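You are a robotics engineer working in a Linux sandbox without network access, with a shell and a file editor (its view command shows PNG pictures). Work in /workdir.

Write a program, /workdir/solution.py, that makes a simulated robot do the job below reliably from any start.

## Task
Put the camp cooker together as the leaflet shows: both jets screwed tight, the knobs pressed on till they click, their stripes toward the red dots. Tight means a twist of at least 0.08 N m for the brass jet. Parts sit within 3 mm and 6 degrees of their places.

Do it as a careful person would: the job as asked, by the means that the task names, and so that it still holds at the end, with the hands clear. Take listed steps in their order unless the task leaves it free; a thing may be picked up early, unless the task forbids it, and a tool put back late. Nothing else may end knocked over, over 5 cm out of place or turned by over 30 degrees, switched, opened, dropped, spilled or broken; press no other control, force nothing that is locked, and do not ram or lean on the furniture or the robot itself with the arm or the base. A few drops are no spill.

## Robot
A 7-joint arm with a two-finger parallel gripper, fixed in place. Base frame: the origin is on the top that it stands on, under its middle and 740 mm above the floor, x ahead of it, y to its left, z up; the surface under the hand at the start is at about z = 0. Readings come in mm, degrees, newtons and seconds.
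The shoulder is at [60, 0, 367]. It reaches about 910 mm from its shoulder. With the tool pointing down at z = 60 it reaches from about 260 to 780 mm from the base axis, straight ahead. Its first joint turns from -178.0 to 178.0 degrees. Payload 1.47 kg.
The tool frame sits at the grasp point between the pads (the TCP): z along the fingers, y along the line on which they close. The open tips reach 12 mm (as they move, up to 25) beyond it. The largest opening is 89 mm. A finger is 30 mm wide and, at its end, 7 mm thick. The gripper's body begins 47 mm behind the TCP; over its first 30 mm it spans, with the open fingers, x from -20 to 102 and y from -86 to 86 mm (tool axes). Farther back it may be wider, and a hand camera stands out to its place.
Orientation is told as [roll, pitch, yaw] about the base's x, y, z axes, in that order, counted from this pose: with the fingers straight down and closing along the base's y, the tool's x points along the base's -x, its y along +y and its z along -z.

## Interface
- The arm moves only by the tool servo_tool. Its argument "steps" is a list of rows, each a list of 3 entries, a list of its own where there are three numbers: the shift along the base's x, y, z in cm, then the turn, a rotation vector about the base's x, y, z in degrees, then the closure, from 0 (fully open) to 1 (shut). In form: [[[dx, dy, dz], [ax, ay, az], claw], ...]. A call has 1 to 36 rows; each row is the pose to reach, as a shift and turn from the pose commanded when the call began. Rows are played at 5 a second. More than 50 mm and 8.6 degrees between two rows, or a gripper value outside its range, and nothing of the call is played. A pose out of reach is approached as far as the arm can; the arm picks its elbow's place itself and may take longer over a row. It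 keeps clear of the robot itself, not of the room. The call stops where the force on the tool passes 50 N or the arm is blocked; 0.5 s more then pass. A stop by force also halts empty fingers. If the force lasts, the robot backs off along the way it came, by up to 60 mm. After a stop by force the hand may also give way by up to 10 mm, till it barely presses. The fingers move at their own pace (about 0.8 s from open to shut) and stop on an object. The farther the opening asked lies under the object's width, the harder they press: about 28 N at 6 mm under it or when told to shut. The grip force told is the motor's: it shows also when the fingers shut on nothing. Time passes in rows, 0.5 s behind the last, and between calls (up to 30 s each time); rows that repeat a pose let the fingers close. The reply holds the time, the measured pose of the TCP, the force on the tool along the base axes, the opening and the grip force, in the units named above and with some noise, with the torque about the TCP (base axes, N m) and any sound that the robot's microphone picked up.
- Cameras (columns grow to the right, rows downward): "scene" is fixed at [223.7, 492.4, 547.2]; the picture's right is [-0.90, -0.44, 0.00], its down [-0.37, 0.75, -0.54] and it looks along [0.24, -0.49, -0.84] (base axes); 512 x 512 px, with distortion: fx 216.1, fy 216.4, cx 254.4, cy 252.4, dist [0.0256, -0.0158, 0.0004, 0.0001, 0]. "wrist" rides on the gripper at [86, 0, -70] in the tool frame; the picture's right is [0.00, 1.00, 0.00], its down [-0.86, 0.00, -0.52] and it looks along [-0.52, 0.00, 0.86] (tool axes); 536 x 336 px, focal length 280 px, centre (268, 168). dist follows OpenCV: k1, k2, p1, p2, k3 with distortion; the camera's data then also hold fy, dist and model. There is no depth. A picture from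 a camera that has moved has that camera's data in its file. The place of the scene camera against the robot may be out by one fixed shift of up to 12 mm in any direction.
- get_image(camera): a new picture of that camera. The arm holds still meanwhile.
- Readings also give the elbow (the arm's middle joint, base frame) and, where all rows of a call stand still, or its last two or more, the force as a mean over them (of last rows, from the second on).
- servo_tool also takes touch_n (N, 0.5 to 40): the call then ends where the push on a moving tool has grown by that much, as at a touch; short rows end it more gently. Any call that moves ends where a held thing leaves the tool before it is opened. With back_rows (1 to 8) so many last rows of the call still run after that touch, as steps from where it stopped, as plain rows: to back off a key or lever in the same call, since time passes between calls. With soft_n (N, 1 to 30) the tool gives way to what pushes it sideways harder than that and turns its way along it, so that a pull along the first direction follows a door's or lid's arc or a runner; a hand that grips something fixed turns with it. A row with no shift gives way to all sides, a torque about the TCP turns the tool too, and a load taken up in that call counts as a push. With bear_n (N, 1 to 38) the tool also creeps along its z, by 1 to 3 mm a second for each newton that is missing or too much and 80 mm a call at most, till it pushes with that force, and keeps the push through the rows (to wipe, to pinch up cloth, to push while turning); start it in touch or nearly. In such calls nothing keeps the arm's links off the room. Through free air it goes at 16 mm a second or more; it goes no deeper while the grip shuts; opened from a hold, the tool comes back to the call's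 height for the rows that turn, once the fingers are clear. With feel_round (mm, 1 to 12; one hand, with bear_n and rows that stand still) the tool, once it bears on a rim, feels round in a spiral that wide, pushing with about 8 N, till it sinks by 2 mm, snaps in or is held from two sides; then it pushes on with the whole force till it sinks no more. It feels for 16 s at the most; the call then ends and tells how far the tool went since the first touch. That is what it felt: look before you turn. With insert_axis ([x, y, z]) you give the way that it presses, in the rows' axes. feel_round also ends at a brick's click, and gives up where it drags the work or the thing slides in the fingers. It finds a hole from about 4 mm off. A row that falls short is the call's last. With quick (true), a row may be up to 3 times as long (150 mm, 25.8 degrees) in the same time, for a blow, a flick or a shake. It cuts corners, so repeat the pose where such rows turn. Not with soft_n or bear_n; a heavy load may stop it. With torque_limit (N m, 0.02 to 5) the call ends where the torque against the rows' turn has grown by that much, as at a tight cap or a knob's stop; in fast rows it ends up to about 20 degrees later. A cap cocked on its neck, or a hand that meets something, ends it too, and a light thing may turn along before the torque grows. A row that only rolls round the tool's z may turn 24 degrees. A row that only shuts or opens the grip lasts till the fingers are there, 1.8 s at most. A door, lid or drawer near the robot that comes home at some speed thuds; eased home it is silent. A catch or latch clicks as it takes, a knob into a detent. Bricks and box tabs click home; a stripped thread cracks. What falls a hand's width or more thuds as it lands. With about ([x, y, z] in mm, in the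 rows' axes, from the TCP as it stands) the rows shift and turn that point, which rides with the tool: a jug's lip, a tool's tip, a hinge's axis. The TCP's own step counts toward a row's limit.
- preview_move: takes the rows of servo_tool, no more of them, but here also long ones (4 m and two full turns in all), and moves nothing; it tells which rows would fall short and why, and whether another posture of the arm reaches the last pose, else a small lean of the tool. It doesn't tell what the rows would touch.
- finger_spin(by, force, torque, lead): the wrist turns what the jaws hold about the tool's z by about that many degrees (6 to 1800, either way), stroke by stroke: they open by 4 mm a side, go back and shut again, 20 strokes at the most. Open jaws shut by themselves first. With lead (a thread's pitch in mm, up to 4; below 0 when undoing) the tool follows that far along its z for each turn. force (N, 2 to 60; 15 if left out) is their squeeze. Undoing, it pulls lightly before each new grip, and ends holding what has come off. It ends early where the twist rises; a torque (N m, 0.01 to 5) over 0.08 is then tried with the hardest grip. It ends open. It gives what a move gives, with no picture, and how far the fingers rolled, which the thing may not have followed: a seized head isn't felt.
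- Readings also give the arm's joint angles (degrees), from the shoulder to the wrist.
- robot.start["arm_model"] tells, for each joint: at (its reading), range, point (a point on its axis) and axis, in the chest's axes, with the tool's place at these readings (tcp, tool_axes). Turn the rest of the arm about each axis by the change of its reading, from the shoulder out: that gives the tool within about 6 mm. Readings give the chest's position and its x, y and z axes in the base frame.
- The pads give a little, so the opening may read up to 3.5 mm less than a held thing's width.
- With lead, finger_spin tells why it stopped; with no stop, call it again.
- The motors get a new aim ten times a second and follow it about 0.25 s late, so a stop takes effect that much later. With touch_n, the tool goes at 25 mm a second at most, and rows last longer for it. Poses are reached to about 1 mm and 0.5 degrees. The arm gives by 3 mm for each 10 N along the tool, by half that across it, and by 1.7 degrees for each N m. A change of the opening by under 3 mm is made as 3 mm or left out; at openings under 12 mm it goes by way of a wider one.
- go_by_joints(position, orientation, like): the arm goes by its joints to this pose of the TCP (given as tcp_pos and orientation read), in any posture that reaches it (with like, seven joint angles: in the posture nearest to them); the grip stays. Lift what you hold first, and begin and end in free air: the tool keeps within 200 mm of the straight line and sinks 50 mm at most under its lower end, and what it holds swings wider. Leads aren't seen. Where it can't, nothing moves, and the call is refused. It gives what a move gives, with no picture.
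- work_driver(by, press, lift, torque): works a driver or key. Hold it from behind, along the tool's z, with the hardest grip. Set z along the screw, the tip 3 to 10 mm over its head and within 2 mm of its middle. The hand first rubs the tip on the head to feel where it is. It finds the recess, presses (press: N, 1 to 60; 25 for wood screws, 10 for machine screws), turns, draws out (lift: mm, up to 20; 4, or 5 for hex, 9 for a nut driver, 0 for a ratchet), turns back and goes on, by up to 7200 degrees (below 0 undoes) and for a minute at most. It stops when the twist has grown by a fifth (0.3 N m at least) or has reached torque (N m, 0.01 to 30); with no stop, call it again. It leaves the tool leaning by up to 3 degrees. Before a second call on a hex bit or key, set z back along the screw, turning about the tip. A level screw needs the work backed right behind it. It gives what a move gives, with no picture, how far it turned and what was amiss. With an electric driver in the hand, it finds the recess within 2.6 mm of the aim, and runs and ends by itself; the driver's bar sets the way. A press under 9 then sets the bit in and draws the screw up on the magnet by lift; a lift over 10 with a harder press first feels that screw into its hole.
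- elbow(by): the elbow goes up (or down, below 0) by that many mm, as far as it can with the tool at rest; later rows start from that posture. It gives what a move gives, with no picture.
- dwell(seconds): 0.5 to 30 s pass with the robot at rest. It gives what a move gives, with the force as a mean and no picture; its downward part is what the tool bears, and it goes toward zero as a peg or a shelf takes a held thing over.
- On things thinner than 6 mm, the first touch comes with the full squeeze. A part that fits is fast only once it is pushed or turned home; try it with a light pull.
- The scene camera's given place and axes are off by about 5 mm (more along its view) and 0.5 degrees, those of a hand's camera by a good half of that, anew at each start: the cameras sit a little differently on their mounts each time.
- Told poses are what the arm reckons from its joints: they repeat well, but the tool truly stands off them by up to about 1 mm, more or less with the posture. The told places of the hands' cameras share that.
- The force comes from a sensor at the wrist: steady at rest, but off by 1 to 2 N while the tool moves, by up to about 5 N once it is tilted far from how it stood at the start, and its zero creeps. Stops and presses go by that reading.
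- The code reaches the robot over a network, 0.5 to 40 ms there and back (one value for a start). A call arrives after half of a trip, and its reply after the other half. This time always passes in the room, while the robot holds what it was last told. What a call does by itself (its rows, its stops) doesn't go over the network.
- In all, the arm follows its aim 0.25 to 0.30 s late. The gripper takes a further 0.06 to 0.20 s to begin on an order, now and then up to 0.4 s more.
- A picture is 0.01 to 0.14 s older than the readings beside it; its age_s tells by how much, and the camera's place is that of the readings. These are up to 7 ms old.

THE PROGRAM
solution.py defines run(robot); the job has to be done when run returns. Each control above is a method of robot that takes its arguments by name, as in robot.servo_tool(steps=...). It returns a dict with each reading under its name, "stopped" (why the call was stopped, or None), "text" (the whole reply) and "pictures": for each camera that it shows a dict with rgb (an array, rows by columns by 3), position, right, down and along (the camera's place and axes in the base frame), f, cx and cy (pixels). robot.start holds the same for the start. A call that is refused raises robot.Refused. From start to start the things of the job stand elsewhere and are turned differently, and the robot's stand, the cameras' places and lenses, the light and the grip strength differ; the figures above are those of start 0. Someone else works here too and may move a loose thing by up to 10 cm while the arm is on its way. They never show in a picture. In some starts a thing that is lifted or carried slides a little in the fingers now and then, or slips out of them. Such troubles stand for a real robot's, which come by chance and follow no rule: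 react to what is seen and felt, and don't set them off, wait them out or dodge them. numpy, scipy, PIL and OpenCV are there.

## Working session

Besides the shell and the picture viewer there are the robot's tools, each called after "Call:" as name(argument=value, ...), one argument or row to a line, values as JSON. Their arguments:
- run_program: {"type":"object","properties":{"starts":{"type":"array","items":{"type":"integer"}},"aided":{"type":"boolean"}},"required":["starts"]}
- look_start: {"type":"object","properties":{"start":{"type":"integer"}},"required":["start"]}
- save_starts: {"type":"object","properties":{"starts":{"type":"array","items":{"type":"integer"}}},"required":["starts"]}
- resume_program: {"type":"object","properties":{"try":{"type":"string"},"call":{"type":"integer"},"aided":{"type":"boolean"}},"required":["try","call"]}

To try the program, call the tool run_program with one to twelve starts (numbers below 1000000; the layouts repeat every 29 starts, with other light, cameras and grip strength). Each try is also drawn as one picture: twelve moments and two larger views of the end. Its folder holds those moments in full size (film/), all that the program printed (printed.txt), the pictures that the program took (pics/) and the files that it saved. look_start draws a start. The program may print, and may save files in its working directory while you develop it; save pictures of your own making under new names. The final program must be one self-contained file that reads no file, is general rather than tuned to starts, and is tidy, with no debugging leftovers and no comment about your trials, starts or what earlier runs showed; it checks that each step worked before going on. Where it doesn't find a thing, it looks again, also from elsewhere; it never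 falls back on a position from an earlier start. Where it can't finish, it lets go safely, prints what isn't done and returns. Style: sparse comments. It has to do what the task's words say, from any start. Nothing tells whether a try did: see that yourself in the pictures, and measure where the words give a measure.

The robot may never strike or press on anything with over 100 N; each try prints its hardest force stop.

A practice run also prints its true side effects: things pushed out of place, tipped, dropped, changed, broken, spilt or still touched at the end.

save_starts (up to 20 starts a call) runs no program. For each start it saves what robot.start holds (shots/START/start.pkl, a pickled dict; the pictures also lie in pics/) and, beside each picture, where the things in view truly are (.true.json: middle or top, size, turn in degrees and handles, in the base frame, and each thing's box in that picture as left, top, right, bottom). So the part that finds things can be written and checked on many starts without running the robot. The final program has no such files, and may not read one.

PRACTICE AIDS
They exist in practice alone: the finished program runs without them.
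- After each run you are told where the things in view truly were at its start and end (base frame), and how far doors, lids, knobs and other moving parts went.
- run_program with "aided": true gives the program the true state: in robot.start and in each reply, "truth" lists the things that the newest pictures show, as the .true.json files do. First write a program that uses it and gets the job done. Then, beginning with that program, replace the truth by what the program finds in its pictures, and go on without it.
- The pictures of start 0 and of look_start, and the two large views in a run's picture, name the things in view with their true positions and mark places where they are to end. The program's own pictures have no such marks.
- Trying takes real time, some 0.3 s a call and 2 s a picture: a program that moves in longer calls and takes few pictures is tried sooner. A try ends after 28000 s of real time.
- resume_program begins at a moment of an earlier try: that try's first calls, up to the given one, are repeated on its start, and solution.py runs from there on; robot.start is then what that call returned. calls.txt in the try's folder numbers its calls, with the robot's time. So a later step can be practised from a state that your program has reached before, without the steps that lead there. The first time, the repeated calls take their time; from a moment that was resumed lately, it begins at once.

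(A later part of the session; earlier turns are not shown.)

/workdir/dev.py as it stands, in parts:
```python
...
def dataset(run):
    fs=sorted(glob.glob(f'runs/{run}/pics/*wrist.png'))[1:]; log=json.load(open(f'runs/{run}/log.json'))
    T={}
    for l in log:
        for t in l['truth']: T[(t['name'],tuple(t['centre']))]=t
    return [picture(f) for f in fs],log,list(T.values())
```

View /workdir/v/a.png

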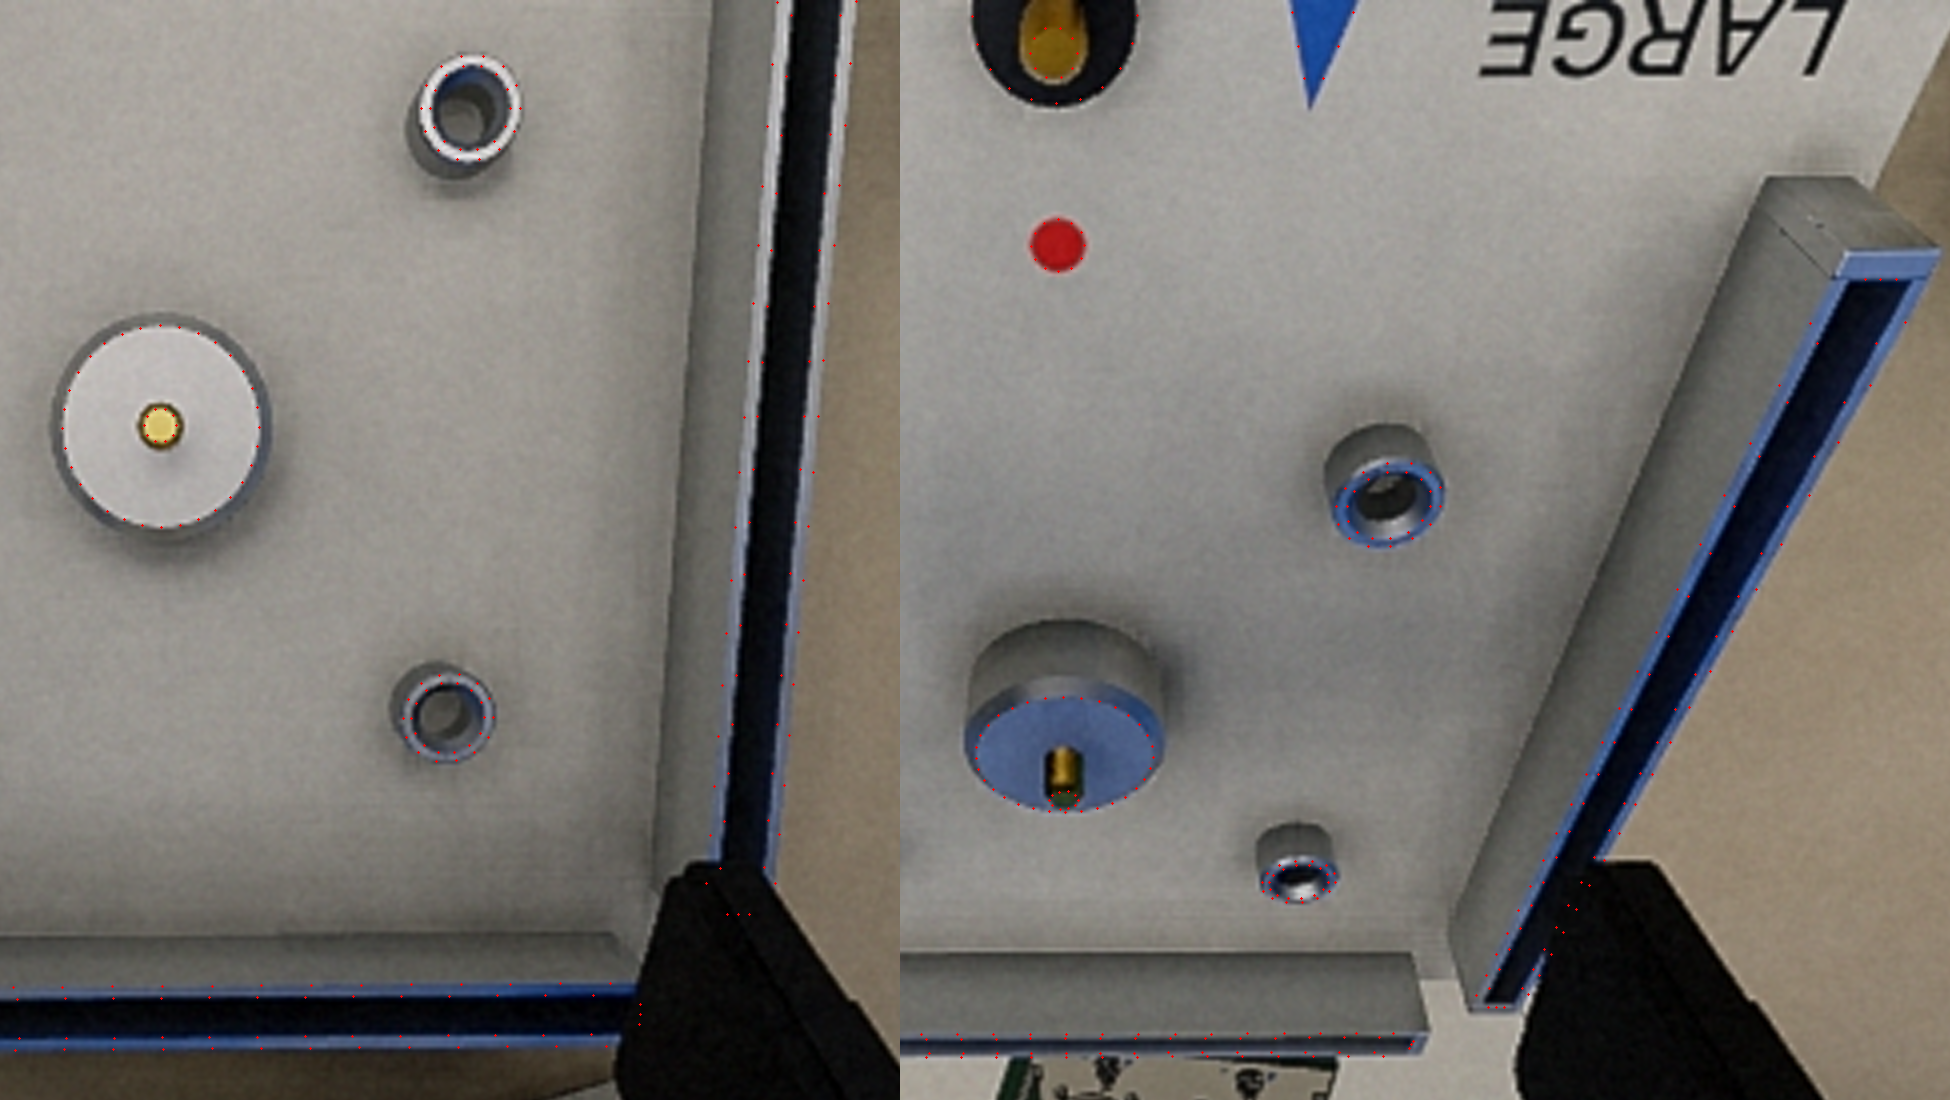

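```bash
cd /workdir && ls && cat src/a_arm.py && cat exp1.py
```

```text
base.py
dev.py
exp1.py
geo1.py
ik.py
kin.py
pics
runs
shots
solution.py
src
start0
tools_mont.py
v
vis0.py
"""Assemble the camp cooker with the hand's camera and the wrist's force sensor.

Lengths are in mm and angles in degrees. A tool pose is a point, a heading (the side
that the hand's camera stands out to) and a lean about the closing line, toward the camera.
"""
from collections import namedtuple

import cv2
import numpy as np
from scipy.optimize import least_squares
from scipy.spatial.transform import Rotation

UP = np.array([0.0, 0.0, 1.0])
SHOULDER = np.array([60.0, 0.0, 367.0])
Pose = namedtuple('Pose', 'p heading lean')


class Trouble(Exception):
    """A step did not work."""


def wrap(angle, period=360.0):
    return (angle + period / 2) % period - period / 2


def turn(axis, angle):
    return Rotation.from_euler(axis, angle, degrees=True).as_matrix()


def unit(angle):
    return np.array([np.cos(np.radians(angle)), np.sin(np.radians(angle)), 0.0])


def axes(heading, lean):
    return turn('z', heading) @ turn('y', lean) @ np.diag([1.0, -1.0, -1.0])


def polar(p):
    x, y = p[0] - SHOULDER[0], p[1]
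    return np.hypot(x, y), np.degrees(np.arctan2(y, x))


def from_polar(radius, bearing, z):
    return SHOULDER * [1, 1, 0] + radius * unit(bearing) + z * UP


def twist(pose):
    """The roll of the last joint that a pose needs, roughly."""
    return wrap(pose.heading - polar(pose.p)[1])


def raised(pose, dz):
    return pose._replace(p=pose.p + dz * UP)


def wrist_point(pose):
    """Where the sixth joint stands when the elbow is upright."""
    z = axes(pose.heading, pose.lean)[:, 2]
    top = pose.p - 247 * z
    out = unit(polar(top)[1])
    out = out - z * (out @ z)
    return top - 76 * out / np.linalg.norm(out)


def reachable(pose):
    wrist = wrist_point(pose)
    return polar(wrist)[0] > 146 and np.linalg.norm(wrist - SHOULDER) < 640 and abs(twist(pose)) < 152


def swing(a, b):
    """Poses from a to b round the robot, never rolling past the last joint's stop."""
    ends = np.array([[*polar(q.p), q.p[2], twist(q), q.lean] for q in (a, b)])
    dr, db, dz, dt, dl = np.abs(ends[1] - ends[0])
    way = np.linalg.norm([dr, np.radians(db) * ends[:, 0].max(), dz])
    n = int(max(way / 36, (abs(ends[1, 1] + ends[1, 3] - ends[0, 1] - ends[0, 3]) + dl) / 7.5, dt / 12)) + 1
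    poses = []
    for radius, bearing, z, roll, lean in np.linspace(ends[0], ends[1], n + 1)[1:-1]:
        pose = Pose(from_polar(radius, bearing, z), bearing + roll, lean)
        lack = max(0.0, 148 - polar(wrist_point(pose))[0])
        poses.append(pose._replace(p=pose.p + lack * unit(bearing)))
    return poses + [b]


def straight(a, b, step):
    dh, dl = wrap(b.heading - a.heading), b.lean - a.lean
    n = int(max(np.linalg.norm(b.p - a.p) / step, np.hypot(dh, dl) / 7.5)) + 1
    return [Pose(a.p + (b.p - a.p) * t, a.heading + dh * t, a.lean + dl * t) for t in np.arange(1, n + 1) / n]


class Arm:
    """Plays absolute poses, keeping track of the pose that is commanded."""

    def __init__(self, robot):
        self.robot = robot
        self.claw = 0.0
        self.read(robot.start)
        self.resync()

    def read(self, reply):
        self.reply = reply
        self.p = np.array(reply['tcp_pos'], float)
        self.R = turn('xyz', reply['orientation']) @ np.diag([-1.0, 1.0, -1.0])
        self.width = reply['width']
        self.force = np.array(reply.get('mean force', reply['wrist_force']), float)
        return reply

    def resync(self):
        self.aim_p, self.aim_R = self.p.copy(), self.R.copy()

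    @property
    def pose(self):
        x, y, _ = self.aim_R.T
        return Pose(self.aim_p.copy(), np.degrees(np.arctan2(y[0], -y[1])), -np.degrees(np.arcsin(x[2])))

    def play(self, poses, **options):
        """Returns why the arm stopped, or None."""
        poses = list(poses)
        while poses:
            rows, last = [], None
            while poses and len(rows) < 36:
                R = axes(poses[0].heading, poses[0].lean)
                spin = Rotation.from_matrix(R @ self.aim_R.T).as_rotvec(degrees=True)
                if rows and np.linalg.norm(spin) > 165:
                    break
                last = poses.pop(0).p, R
                rows.append([((last[0] - self.aim_p) / 10).tolist(), spin.tolist(), self.claw])
            reply = self.read(self.robot.servo_tool(steps=rows, **options))
            self.aim_p, self.aim_R = last[0].copy(), last[1]
            if reply['stopped'] or np.linalg.norm(self.p - self.aim_p) > 12:
                self.resync()
                return reply['stopped'] or 'fell short'
        return None

    def line(self, goal, step=25.0, settle=0, **options):
        return self.play(straight(self.pose, goal, step) + [goal] * settle, **options)

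    def jaws(self, opening):
        self.claw = float(np.clip(1 - opening / 89.0, 0, 1))
        self.play([self.pose])
        return self.width
import json
def run(robot):
    A=Arm(robot)
    tr=robot.start['truth']; c=[t for t in tr if t['name']=='cooker case'][0]
    log=[]
    A.line(raised(A.pose,max(0,370-A.p[2])),40)
    home=Pose(from_polar(430,polar(A.p)[1],380),polar(A.p)[1],0)
    o=A.read(robot.go_by_joints(position=home.p.tolist(),orientation=[0,0,wrap(home.heading+180)],like=[home.heading,-15,0,125,0,70,0])); A.resync()
    def go(q):
        s=A.play(swing(A.pose,q)+[q])
        if s: print(s,q)
        o=robot.get_image(camera='wrist'); log.append({k:v for k,v in o.items() if k!='pictures'})
    for b in (-76,-38,0,38,76):
        go(Pose(from_polar(470,b,370),b,-28))
    for b in (70,35,0,-35,-70):
        go(Pose(from_polar(390,b,330),b,-5))
    C=np.array(c['centre'],float); C[2]=55; b=polar(C)[1]
    for dh,lean,h in ((-100,-10,170),(0,10,130),(0,-20,190),(100,-10,170)):
        R=axes(b+dh,lean); cam=R@[86,0,-70]; al=R@[-.517,0,.856]; al=al+R@[.856,0,.517]*.15
        p=C-al*(h+cam[2])/-al[2]-cam
        q=Pose(p,b+dh,lean)
        while not reachable(q): q=q._replace(p=q.p+5*unit(b))
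        go(q)
    json.dump(log,open('log.json','w'))
```

```bash
cd /workdir && cat dev.py vis0.py geo1.py tools_mont.py && ls runs runs/009_start1 runs/009_start1/pics
```

```text
import json,glob,os,cv2,numpy as np,sys
np.set_printoptions(precision=2,suppress=True,linewidth=170)
def picture(f):
    j=json.load(open(f[:-4]+'.json')); j={k:(np.array(v) if isinstance(v,list) else v) for k,v in j.items()}
    j['rgb']=cv2.imread(f)[:,:,::-1].copy(); return j
def dataset(run):
    fs=sorted(glob.glob(f'runs/{run}/pics/*wrist.png'))[1:]; log=json.load(open(f'runs/{run}/log.json'))
    T={}
    for l in log:
        for t in l['truth']: T[(t['name'],tuple(t['centre']))]=t
    return [picture(f) for f in fs],log,list(T.values())
import numpy as np, cv2, json, glob
from scipy.spatial.transform import Rotation as Rot
from scipy.optimize import least_squares
np.set_printoptions(precision=2,suppress=True,linewidth=150)
class V:
    def __init__(s,f):
        j=json.load(open(f[:-4]+'.json')); s.j=j; s.im=cv2.imread(f)[:,:,::-1].astype(np.float32)
        s.p0=np.array(j['position']); s.C0=Rot.from_matrix(np.c_[j['right'],j['down'],j['along']]).as_matrix(); s.f=j['f']; s.c=np.array([j['cx'],j['cy']])-0.5; s.set(np.zeros(6))
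    def set(s,d): s.p=s.p0+s.C0@d[:3]; s.C=s.C0@Rot.from_rotvec(np.radians(d[3:])).as_matrix()
    def proj(s,X):
        Y=(np.asarray(X,float)-s.p)@s.C; return Y[...,:2]/Y[...,2:]*s.f+s.c
    def back(s,u,z):
        u=np.asarray(u,float); d=np.concatenate([(u-s.c)/s.f,np.ones(u.shape[:-1]+(1,))],-1)@s.C.T
        return s.p+d*((z-s.p[2])/d[...,2])[...,None]
    def rect(s,pose,z,ext,k):
        x=np.arange(ext[0],ext[1],1/k); y=np.arange(ext[3],ext[2],-1/k); X,Y=np.meshgrid(x,y)
        u=s.proj(place(pose,np.stack([X,Y,X*0+z],-1))).astype(np.float32)
        return cv2.remap(s.im,u[...,0],u[...,1],cv2.INTER_CUBIC)
def place(pose,X):
    a=np.radians(pose[2]); c,s=np.cos(a),np.sin(a)
    return X@np.array([[c,s,0],[-s,c,0],[0,0,1]])+[pose[0],pose[1],0]
def marks(v):
    im=v.im; out=[]
    for kind,sc in (('r',(im[...,0]-np.maximum(im[...,1],im[...,2]))/(im[...,0]+20)),('b',(im[...,2]-im[...,0])/(im[...,2]+20))):
        n,l,st,c=cv2.connectedComponentsWithStats((sc>.3).astype(np.uint8))
        for i in range(1,n):
            if st[i,4]>6: out.append((kind,c[i],st[i,4]))
    return out
def grid(im,ext,k,step=10):
    im=np.clip(im,0,255).astype(np.uint8)[:,:,::-1].copy()
    for x in range(int(np.ceil(ext[0]/step))*step,int(ext[1]),step):
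        u=int(round((x-ext[0])*k)); 
        for y in range(int(np.ceil(ext[2]/step))*step,int(ext[3]),step):
            cv2.circle(im,(u,int(round((ext[3]-y)*k))),1,(0,0,255),-1)
        if x%(2*step)==0: cv2.putText(im,str(x),(u-10,12),0,.4,(0,255,255))
    for y in range(int(np.ceil(ext[2]/step))*step,int(ext[3]),step):
        if y%(2*step)==0: cv2.putText(im,str(y),(0,int((ext[3]-y)*k)+4),0,.4,(0,255,255))
    return im
from dev import *
from vis0 import place
from scipy.optimize import least_squares
from scipy.spatial.transform import Rotation as Rot
class W:
    def __init__(s,j):
        s.im=cv2.GaussianBlur(j['rgb'].astype(np.float32),(0,0),0.6); s.p0=j['position']; s.C0=Rot.from_matrix(np.c_[j['right'],j['down'],j['along']]).as_matrix(); s.f=j['f']; s.c=np.array([j['cx'],j['cy']])-0.5; s.set(np.zeros(6))
    def set(s,d): s.p=s.p0+s.C0@d[:3]; s.C=s.C0@Rot.from_rotvec(np.radians(d[3:])).as_matrix()
    def proj(s,X):
        Y=(X-s.p)@s.C; return Y[...,:2]/Y[...,2:]*s.f+s.c
    def search(s,X,N,pol,rng):
        u=s.proj(X); T=np.cross(N,[0,0,1.]); t=s.proj(X+T*.1)-u; n=np.c_[-t[:,1],t[:,0]]; n/=np.linalg.norm(n,axis=1)[:,None]; n*=np.sign(((s.proj(X+N*.1)-u)*n).sum(1))[:,None]
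        o=np.arange(-rng-1,rng+1.01,.5); q=(u[:,None]+o[None,:,None]*n[:,None]).astype(np.float32)
        pr=cv2.remap(s.im,q[...,0],q[...,1],cv2.INTER_CUBIC); d=pr[:,2:]-pr[:,:-2]; o=o[1:-1]
        g=np.where(pol[:,None]==0,np.linalg.norm(d,axis=2)/1.73,pol[:,None]*d.mean(2))
        pk=(g[:,1:-1]>=g[:,2:])&(g[:,1:-1]>g[:,:-2]); sc=np.where(pk,g[:,1:-1]*np.exp(-.5*(o[1:-1]/rng*1.5)**2),0); k=sc.argmax(1)+1; i=np.arange(len(k))
        a,b,c=g[i,k-1],g[i,k],g[i,k+1]; off=o[k]+.25*(a-c)/(a-2*b+c-1e-6)
        fing=(u[:,1]>205)&(np.abs(u[:,0]-268)>95)
        ok=(sc.max(1)>7)&(u[:,0]>5)&(u[:,0]<530)&(u[:,1]>5)&(u[:,1]<330)&~fing
        return u+off[:,None]*n,n,ok
def circ(x,y,z,r,n,pol):
    a=np.arange(n)*2*np.pi/n; N=np.c_[np.cos(a),np.sin(a),0*a]; return np.c_[[x,y,z]+N*r,N,a*0+pol]
def seg(a,b,z,n,pol):
    a=np.array(a,float);b=np.array(b,float);t=(np.arange(n)+1)/(n+1); d=(b-a)/np.linalg.norm(b-a); return np.c_[a+(b-a)*t[:,None],t*0+z,np.tile([d[1],-d[0],0,pol],(n,1))]
def poly(P,z,ns,pol): return np.vstack([seg(P[i],P[(i+1)%len(P)],z,ns[i%len(ns)],pol) for i in range(len(P))])
def rect(x,y,a,b,z,ns,pol): return poly([(x-a,y-b),(x+a,y-b),(x+a,y+b),(x-a,y+b)],z,ns,pol)
G=dict(zd=55,doty=-62,dotr=3,spy=-85,disc=8,t1x=-26,t1w=4.8,t1a=-91,t1b=-76,t2x=26,t2w=3,t2a=-91,t2b=-83,bx=80,by=10,bz=69,br=13.5,sx=40,sz=64,sr=7,sri=5.2,slx=160,sly=7,sla=3.2,slb=71,slz=77,bkx=75.5,bky=91,studz=77,studr=2.8,spz=68,spr=2.8,front=-103)
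G.update(zd=55.5,t2w=2.6,t2a=-89.8,t2b=-81,by=9.1,br=13,sx=41,sz=63.5,sr=6.8,sri=4.9,sly=5.1,slz=73.5,sla=2.85,bkx=75.8,front=-104.4,spz=67,spr=2.4,studr=2.4,slo=4.6)
def model(g):
    M={}
    for s in (-1,1):
        x=80*s; z=g['zd']
        M['dot',s]=circ(x,-62,z,g['dotr'],12,1); M['disc',s]=circ(x,g['spy'],z,g['disc'],20,1)
        for t in ('t1','t2'): M[t,s]=poly([(x+g[t+'x']-g[t+'w'],g[t+'a']),(x+g[t+'x']+g[t+'w'],g[t+'a']),(x+g[t+'x'],g[t+'b'])],z,[3,4,4],1)
        M['boss',s]=circ(s*g['bx'],g['by'],g['bz'],g['br'],32,0)
        M['stud',s]=circ(s*g['bx'],g['by'],g['studz'],g['studr'],10,0)
        M['spin',s]=circ(x,g['spy'],g['spz'],g['spr'],10,0)
        M['sock',s]=np.vstack([circ(s*g['bx']+i*g['sx'],g['by']+j*g['sx'],g['sz'],g['sr'],14,0) for i in(-1,1) for j in(-1,1)])
        M['socki',s]=np.vstack([circ(s*g['bx']+i*g['sx'],g['by']+j*g['sx'],g['sz'],g['sri'],14,0) for i in(-1,1) for j in(-1,1)])
        M['side',s]=rect(s*g['slx'],g['sly'],g['sla'],g['slb'],g['slz'],[3,20],1)
        M['back',s]=rect(s*g['bkx'],g['bky'],g['slb'],g['sla'],g['slz'],[20,3],1)
        M['sideo',s]=rect(s*g['slx'],g['sly'],g['slo'],g['slb']+2.5,g['slz'],[0,20],0); M['backo',s]=rect(s*g['bkx'],g['bky'],g['slb']+2.5,g['slo'],g['slz'],[20,0],0)
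    M['front',0]=seg((-160,g['front']),(160,g['front']),g['zd'],30,-1)
    return np.vstack(list(M.values())),np.concatenate([[k[0]]*len(v) for k,v in M.items()])
if __name__=='__main__':
  res=[]
  for st in range(11):
    P,log,T=dataset(f'009_start{st if st<10 else 1}'); P=P if st<10 else P[:10]+[picture(f) for f in sorted(glob.glob('runs/004_start1/pics/*wrist.png'))[1:8]]; c=[t for t in T if t['name']=='cooker case'][0]; a=np.radians(c['yaw'])
    V=[W(p) for p in P[10:]]; keys=[k for k in G if k!='doty']
    x=np.r_[c['centre'][0]-6.6*np.cos(a)-2.8*np.sin(a),c['centre'][1]-6.6*np.sin(a)+2.8*np.cos(a),c['yaw'],np.zeros(6),[G[k] for k in keys],np.zeros(6*len(V))]; x0=x.copy(); ng=len(keys)
    def world(x):
        M,L=model(dict(zip(keys,x[9:9+ng]))); return place(x[:3],M[:,:3]),place([0,0,x[2]],M[:,3:6]),M[:,6],L
    def setv(x,i): V[i].set(x[3:9]+x[9+ng+6*i:][:6])
    for it,rng in enumerate((9,6,4,3,1.5,1,1,1)):
        X,N,pol,L=world(x); obs=[]
        for i,v in enumerate(V):
            setv(x,i); e,n,ok=v.search(X,N,pol,rng)
            if it<4: ok&=pol!=0
            obs.append((e,n,ok))
        def f(x,raw=False):
            X=world(x)[0]; r=[]
            for i,(v,(e,n,ok)) in enumerate(zip(V,obs)):
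                setv(x,i); r.append(((v.proj(X)-e)*n).sum(1)[ok])
            r=np.concatenate(r)
            if raw: return r
            s=rng/5; r=r/np.sqrt(1+(r/s)**2)**.5
            return np.r_[r,(x[3:9])/[3,3,3,.3,.3,.3]*.3,(x-x0)[9:9+ng]*(30 if it<2 else .1),x[9+ng:]/np.tile([.3,.3,.3,.05,.05,.05],len(V))]
        x=least_squares(f,x,max_nfev=5).x
    print(st,x[:3]-x0[:3],x[3:9],np.median(np.abs(f(x,1))).round(2),np.abs(x[9+ng:].reshape(-1,6)).max(0)); res.append(x[9:9+ng])
  print({k:(round(float(m),2),round(float(s),2)) for k,m,s in zip(keys,np.median(res,0),np.std(res,0))})

  print(dict(zip(keys,res[-1].round(2).tolist())))
  X,N,pol,L=world(x); out=[]
  for i in (1,6):
    setv(x,i); im=cv2.resize(P[10+i]['rgb'][:,:,::-1],None,fx=4,fy=4,interpolation=cv2.INTER_CUBIC)
    for u in V[i].proj(X): cv2.circle(im,tuple(int(t) for t in (u+.5)*4),1,(0,0,255),-1)
    out.append(im[:1100,900:1800] if i==1 else im[:1100,900:1950])
  cv2.imwrite('v/a.png',np.hstack(out))
import sys, cv2, numpy as np
def mont(files, out, cols, scale=1.0):
    ims=[cv2.imread(f) for f in files]
    ims=[cv2.resize(i,None,fx=scale,fy=scale,interpolation=cv2.INTER_CUBIC if scale>1 else cv2.INTER_AREA) for i in ims]
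    h=max(i.shape[0] for i in ims); w=max(i.shape[1] for i in ims)
    rows=(len(ims)+cols-1)//cols
    M=np.zeros((rows*h,cols*w,3),np.uint8)
    for k,i in enumerate(ims):
        M[k//cols*h:k//cols*h+i.shape[0],k%cols*w:k%cols*w+i.shape[1]]=i
        cv2.putText(M,str(k),(k%cols*w+3,k//cols*h+14),0,0.5,(0,255,255),1)
    cv2.imwrite(out,M)
if __name__=='__main__':
    mont(sys.argv[4:],sys.argv[1],int(sys.argv[2]),float(sys.argv[3]))
runs:
002_start1
003_start1
004_start1
005_start17
006_start17
007_start17
008_start0
008_start7
009_start0
009_start1
009_start2
009_start3
009_start4
009_start5
009_start6
009_start7
009_start8
009_start9

runs/009_start1:
calls.txt
film
film.png
log.json
pics
printed.txt
solution.py

runs/009_start1/pics:
000_scene.json
000_scene.png
000_wrist.json
000_wrist.png
005_wrist.json
005_wrist.png
007_wrist.json
007_wrist.png
010_wrist.json
010_wrist.png
012_wrist.json
012_wrist.png
015_wrist.json
015_wrist.png
017_wrist.json
017_wrist.png
019_wrist.json
019_wrist.png
022_wrist.json
022_wrist.png
024_wrist.json
024_wrist.png
026_wrist.json
026_wrist.png
029_wrist.json
029_wrist.png
031_wrist.json
031_wrist.png
034_wrist.json
034_wrist.png
036_wrist.json
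036_wrist.png
```

View /workdir/start0/pics/000_scene.png

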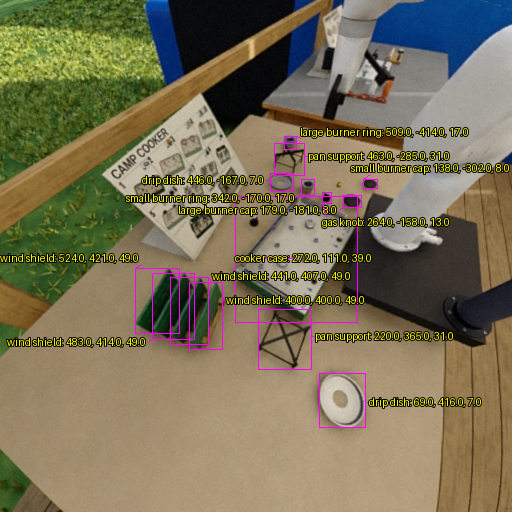

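```bash
cd /workdir && python3 tools_mont.py v/a.png 3 1 $(ls runs/009_start1/pics/*wrist.png | tail -n +2) && python3 -c "
from dev import *
P,log,T=dataset('009_start1')
for t in T: print(t)
"
```

```text
{'name': 'cooker case', 'centre': [351.0, 59.0, 39.0], 'size': [356.0, 210.0, 77.0], 'yaw': -107.0, 'tilt': 0, 'foot_top_z': [0.0, 77.0]}
{'name': 'drip dish', 'centre': [312.0, 544.0, 7.0], 'size': [89.0, 89.0, 14.0], 'yaw': 102.0, 'tilt': 0, 'foot_top_z': [0.0, 14.0]}
{'name': 'large burner ring', 'centre': [315.0, -477.0, 17.0], 'size': [54.0, 53.0, 34.0], 'yaw': -54.0, 'tilt': 0, 'foot_top_z': [0.0, 34.0]}
{'name': 'large burner cap', 'centre': [165.0, -400.0, 8.0], 'size': [58.0, 58.0, 15.0], 'yaw': -10.0, 'tilt': 0, 'foot_top_z': [0.0, 15.0]}
{'name': 'pan support', 'centre': [62.0, 320.0, 31.0], 'size': [90.0, 90.0, 62.0], 'yaw': -16.0, 'tilt': 0, 'foot_top_z': [0.0, 62.0]}
{'name': 'drip dish', 'centre': [435.0, -272.0, 7.0], 'size': [89.0, 89.0, 14.0], 'yaw': -112.0, 'tilt': 0, 'foot_top_z': [0.0, 14.0]}
{'name': 'small burner ring', 'centre': [247.0, -222.0, 17.0], 'size': [44.0, 43.0, 34.0], 'yaw': 168.0, 'tilt': 0, 'foot_top_z': [0.0, 34.0]}
{'name': 'small burner cap', 'centre': [254.0, -380.0, 8.0], 'size': [48.0, 48.0, 15.0], 'yaw': 148.0, 'tilt': 0, 'foot_top_z': [0.0, 15.0]}
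{'name': 'pan support', 'centre': [450.0, -444.0, 31.0], 'size': [90.0, 90.0, 62.0], 'yaw': 154.0, 'tilt': 0, 'foot_top_z': [0.0, 62.0]}
{'name': 'wind shield', 'centre': [244.0, 368.0, 49.0], 'size': [140.0, 6.0, 85.0], 'yaw': -94.0, 'tilt': 2, 'foot_top_z': [6.0, 91.0]}
{'name': 'wind shield', 'centre': [286.0, 365.0, 49.0], 'size': [140.0, 6.0, 85.0], 'yaw': -94.0, 'tilt': 2, 'foot_top_z': [6.0, 91.0]}
{'name': 'wind shield', 'centre': [328.0, 362.0, 49.0], 'size': [140.0, 6.0, 85.0], 'yaw': -94.0, 'tilt': 2, 'foot_top_z': [6.0, 91.0]}
{'name': 'wind shield', 'centre': [370.0, 359.0, 49.0], 'size': [140.0, 6.0, 85.0], 'yaw': -94.0, 'tilt': 2, 'foot_top_z': [6.0, 91.0]}
{'name': 'gas knob', 'centre': [23.0, -282.0, 13.0], 'size': [30.0, 30.0, 25.0], 'yaw': -66.0, 'tilt': 0, 'foot_top_z': [0.0, 25.0]}
{'name': 'brass jet', 'centre': [311.0, -296.0, 7.0], 'size': [16.0, 16.0, 13.0], 'yaw': 131.0, 'tilt': 0, 'foot_top_z': [0.0, 13.0]}
{'name': 'gas knob', 'centre': [540.0, -293.0, 13.0], 'size': [30.0, 30.0, 25.0], 'yaw': 34.0, 'tilt': 0, 'foot_top_z': [0.0, 25.0]}
{'name': 'cooker leaflet', 'centre': [641.0, 11.0, 133.0], 'size': [420.0, 193.0, 265.0], 'yaw': -89.0, 'tilt': 0, 'foot_top_z': [0.0, 265.0]}
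{'name': 'shield rack', 'centre': [306.0, 364.0, 13.0], 'size': [114.0, 154.0, 26.0], 'yaw': -94.0, 'tilt': 0, 'foot_top_z': [0.0, 26.0]}
{'name': 'brass jet', 'centre': [161.0, -166.0, 7.0], 'size': [16.0, 16.0, 13.0], 'yaw': -71.0, 'tilt': 0, 'foot_top_z': [0.0, 13.0]}
```

View /workdir/v/a.png

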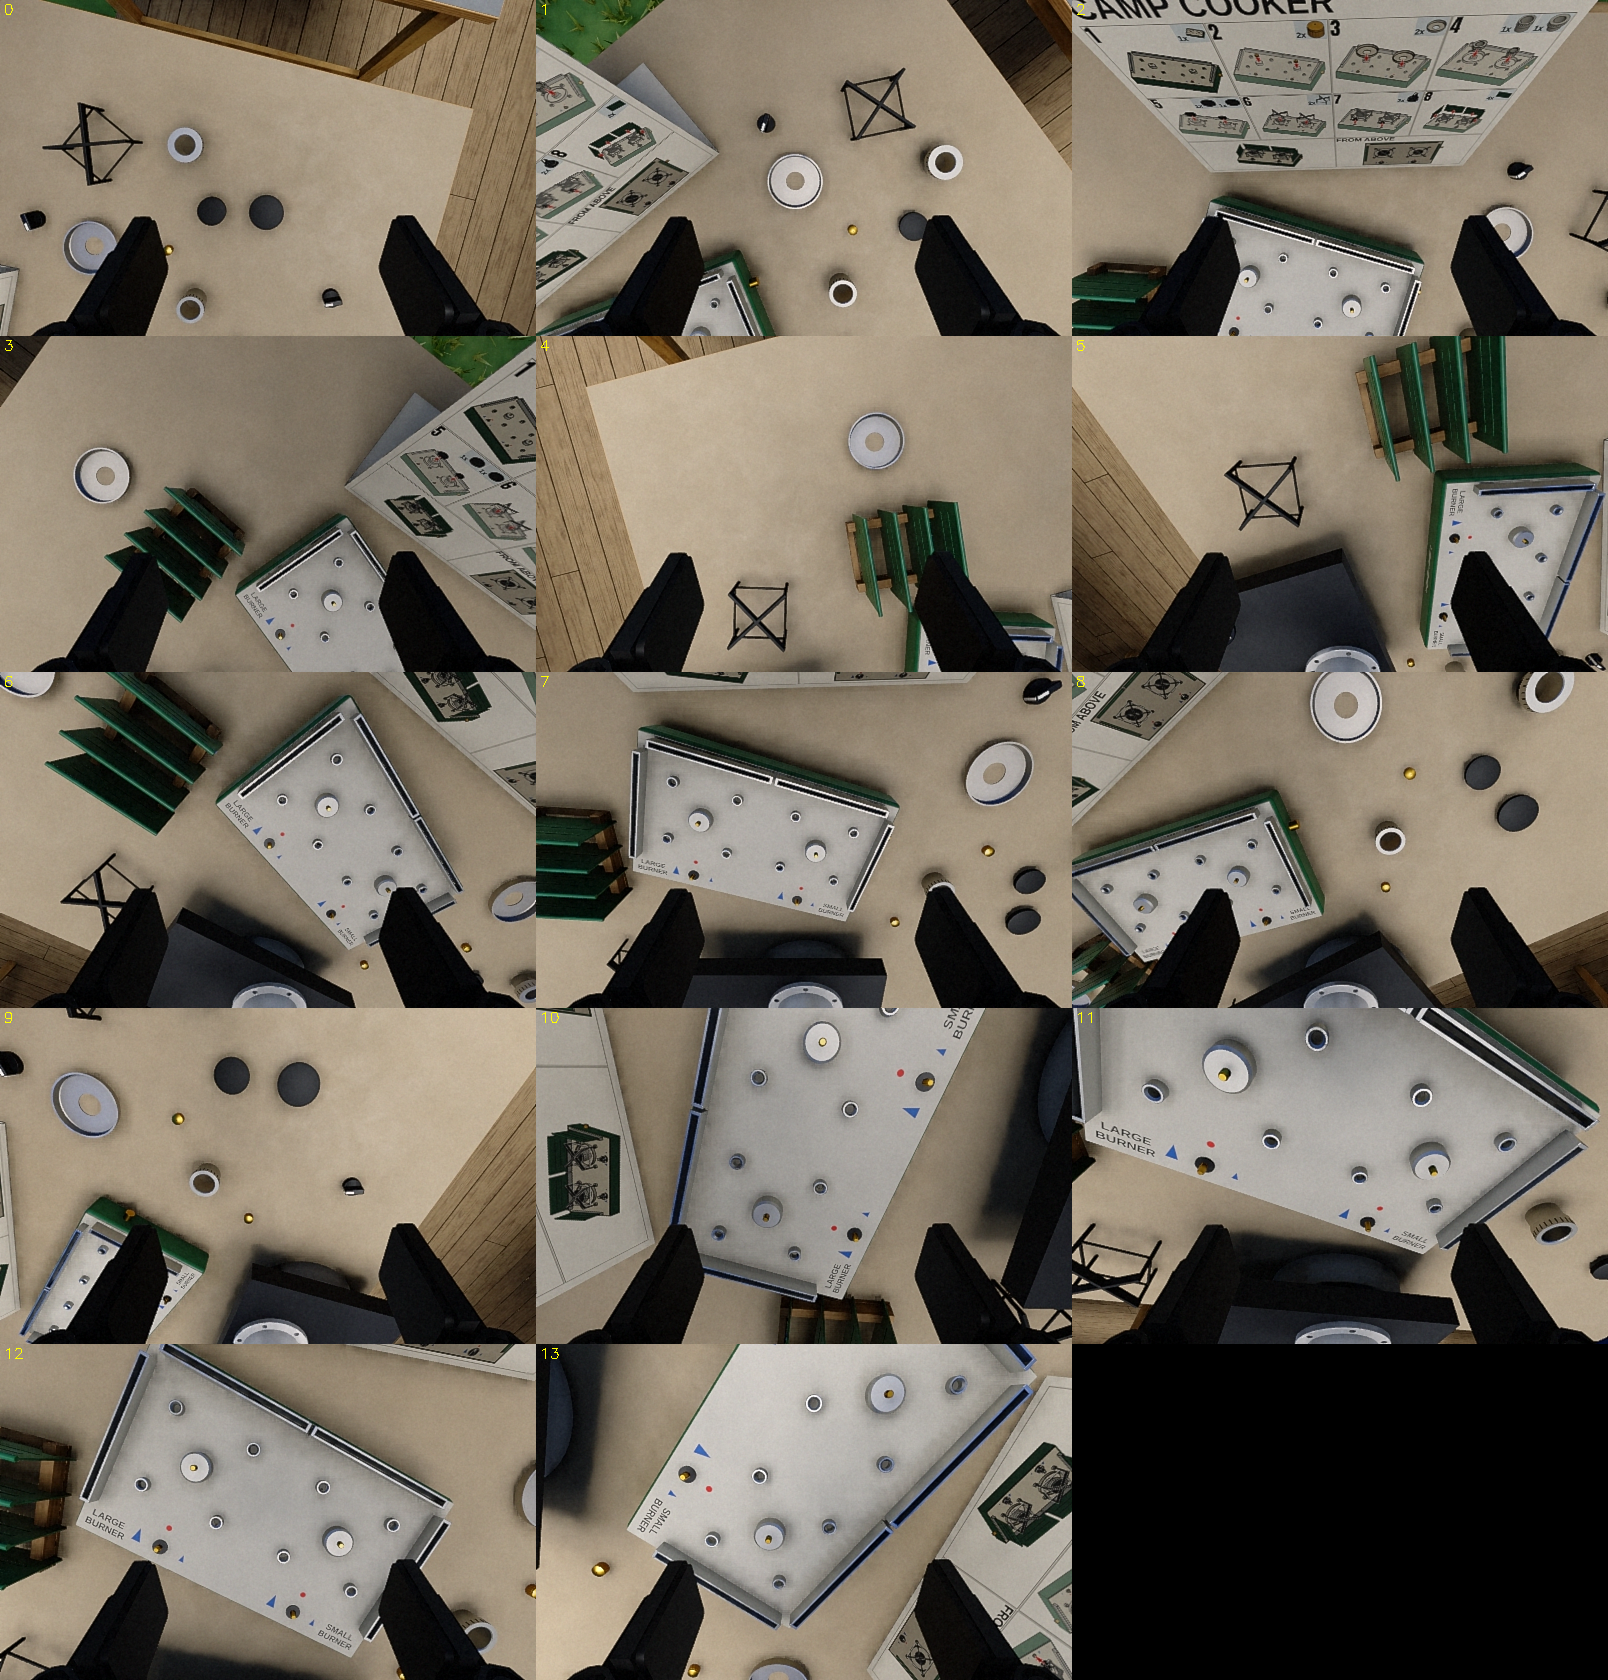

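```bash
cd /workdir && ls runs/004_start1/pics/*wrist.png | wc -l && python3 tools_mont.py v/a.png 3 1 $(ls runs/004_start1/pics/*wrist.png | tail -n +9) && python3 - <<'E'
import glob,json
for f in sorted(glob.glob('runs/004_start1/pics/*wrist.json')):
    j=json.load(open(f)); print(f[-14:],j['position'],j['along'])
E
```

```text
25
000_wrist.json [444.8, -3.5, 381.7] [0.5162, -0.001, -0.8564]
003_wrist.json [297.2, 74.6, 386.2] [0.1601, -0.0516, -0.9857]
006_wrist.json [392.1, 139.7, 222.7] [0.1616, -0.0502, -0.9856]
008_wrist.json [301.7, 167.6, 222.5] [0.1674, -0.0532, -0.9844]
010_wrist.json [342.3, -23.1, 223.2] [0.1671, -0.0523, -0.9845]
013_wrist.json [251.9, 4.3, 222.6] [0.1675, -0.0527, -0.9844]
015_wrist.json [221.6, 191.6, 175.6] [0.6125, -0.1847, -0.7686]
017_wrist.json [265.9, 178.7, 177.8] [0.6714, -0.209, -0.711]
021_wrist.json [240.6, -223.0, 176.6] [0.0364, -0.0012, -0.9993]
023_wrist.json [152.0, -222.2, 152.1] [0.5464, -0.0079, -0.8375]
026_wrist.json [304.7, -296.6, 166.7] [0.035, 0.0002, -0.9994]
029_wrist.json [223.6, -296.5, 145.8] [0.4932, -0.0058, -0.8699]
032_wrist.json [224.7, -308.1, 169.4] [0.4407, -0.0253, -0.8973]
034_wrist.json [223.7, -308.7, 168.8] [0.4404, -0.0258, -0.8974]
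037_wrist.json [226.8, -315.9, 226.2] [0.4211, -0.0301, -0.9065]
039_wrist.json [224.5, -318.1, 223.6] [0.4276, -0.0331, -0.9034]
043_wrist.json [428.7, -272.9, 167.4] [0.0326, 0.0038, -0.9994]
045_wrist.json [300.7, -272.7, 119.3] [0.7674, -0.0005, -0.6412]
049_wrist.json [497.6, -291.8, 177.1] [0.1528, 0.0021, -0.9882]
051_wrist.json [405.2, -293.0, 125.7] [0.7658, -0.0022, -0.6431]
055_wrist.json [411.1, -344.2, 207.3] [0.5594, -0.0056, -0.8289]
057_wrist.json [408.5, -345.3, 206.9] [0.5593, -0.0116, -0.829]
062_wrist.json [298.2, 361.9, 299.7] [0.035, -0.0014, -0.9994]
065_wrist.json [145.7, 363.3, 242.7] [0.6399, 0.002, -0.7684]
067_wrist.json [307.4, 201.2, 242.0] [0.0018, 0.6441, -0.765]
```

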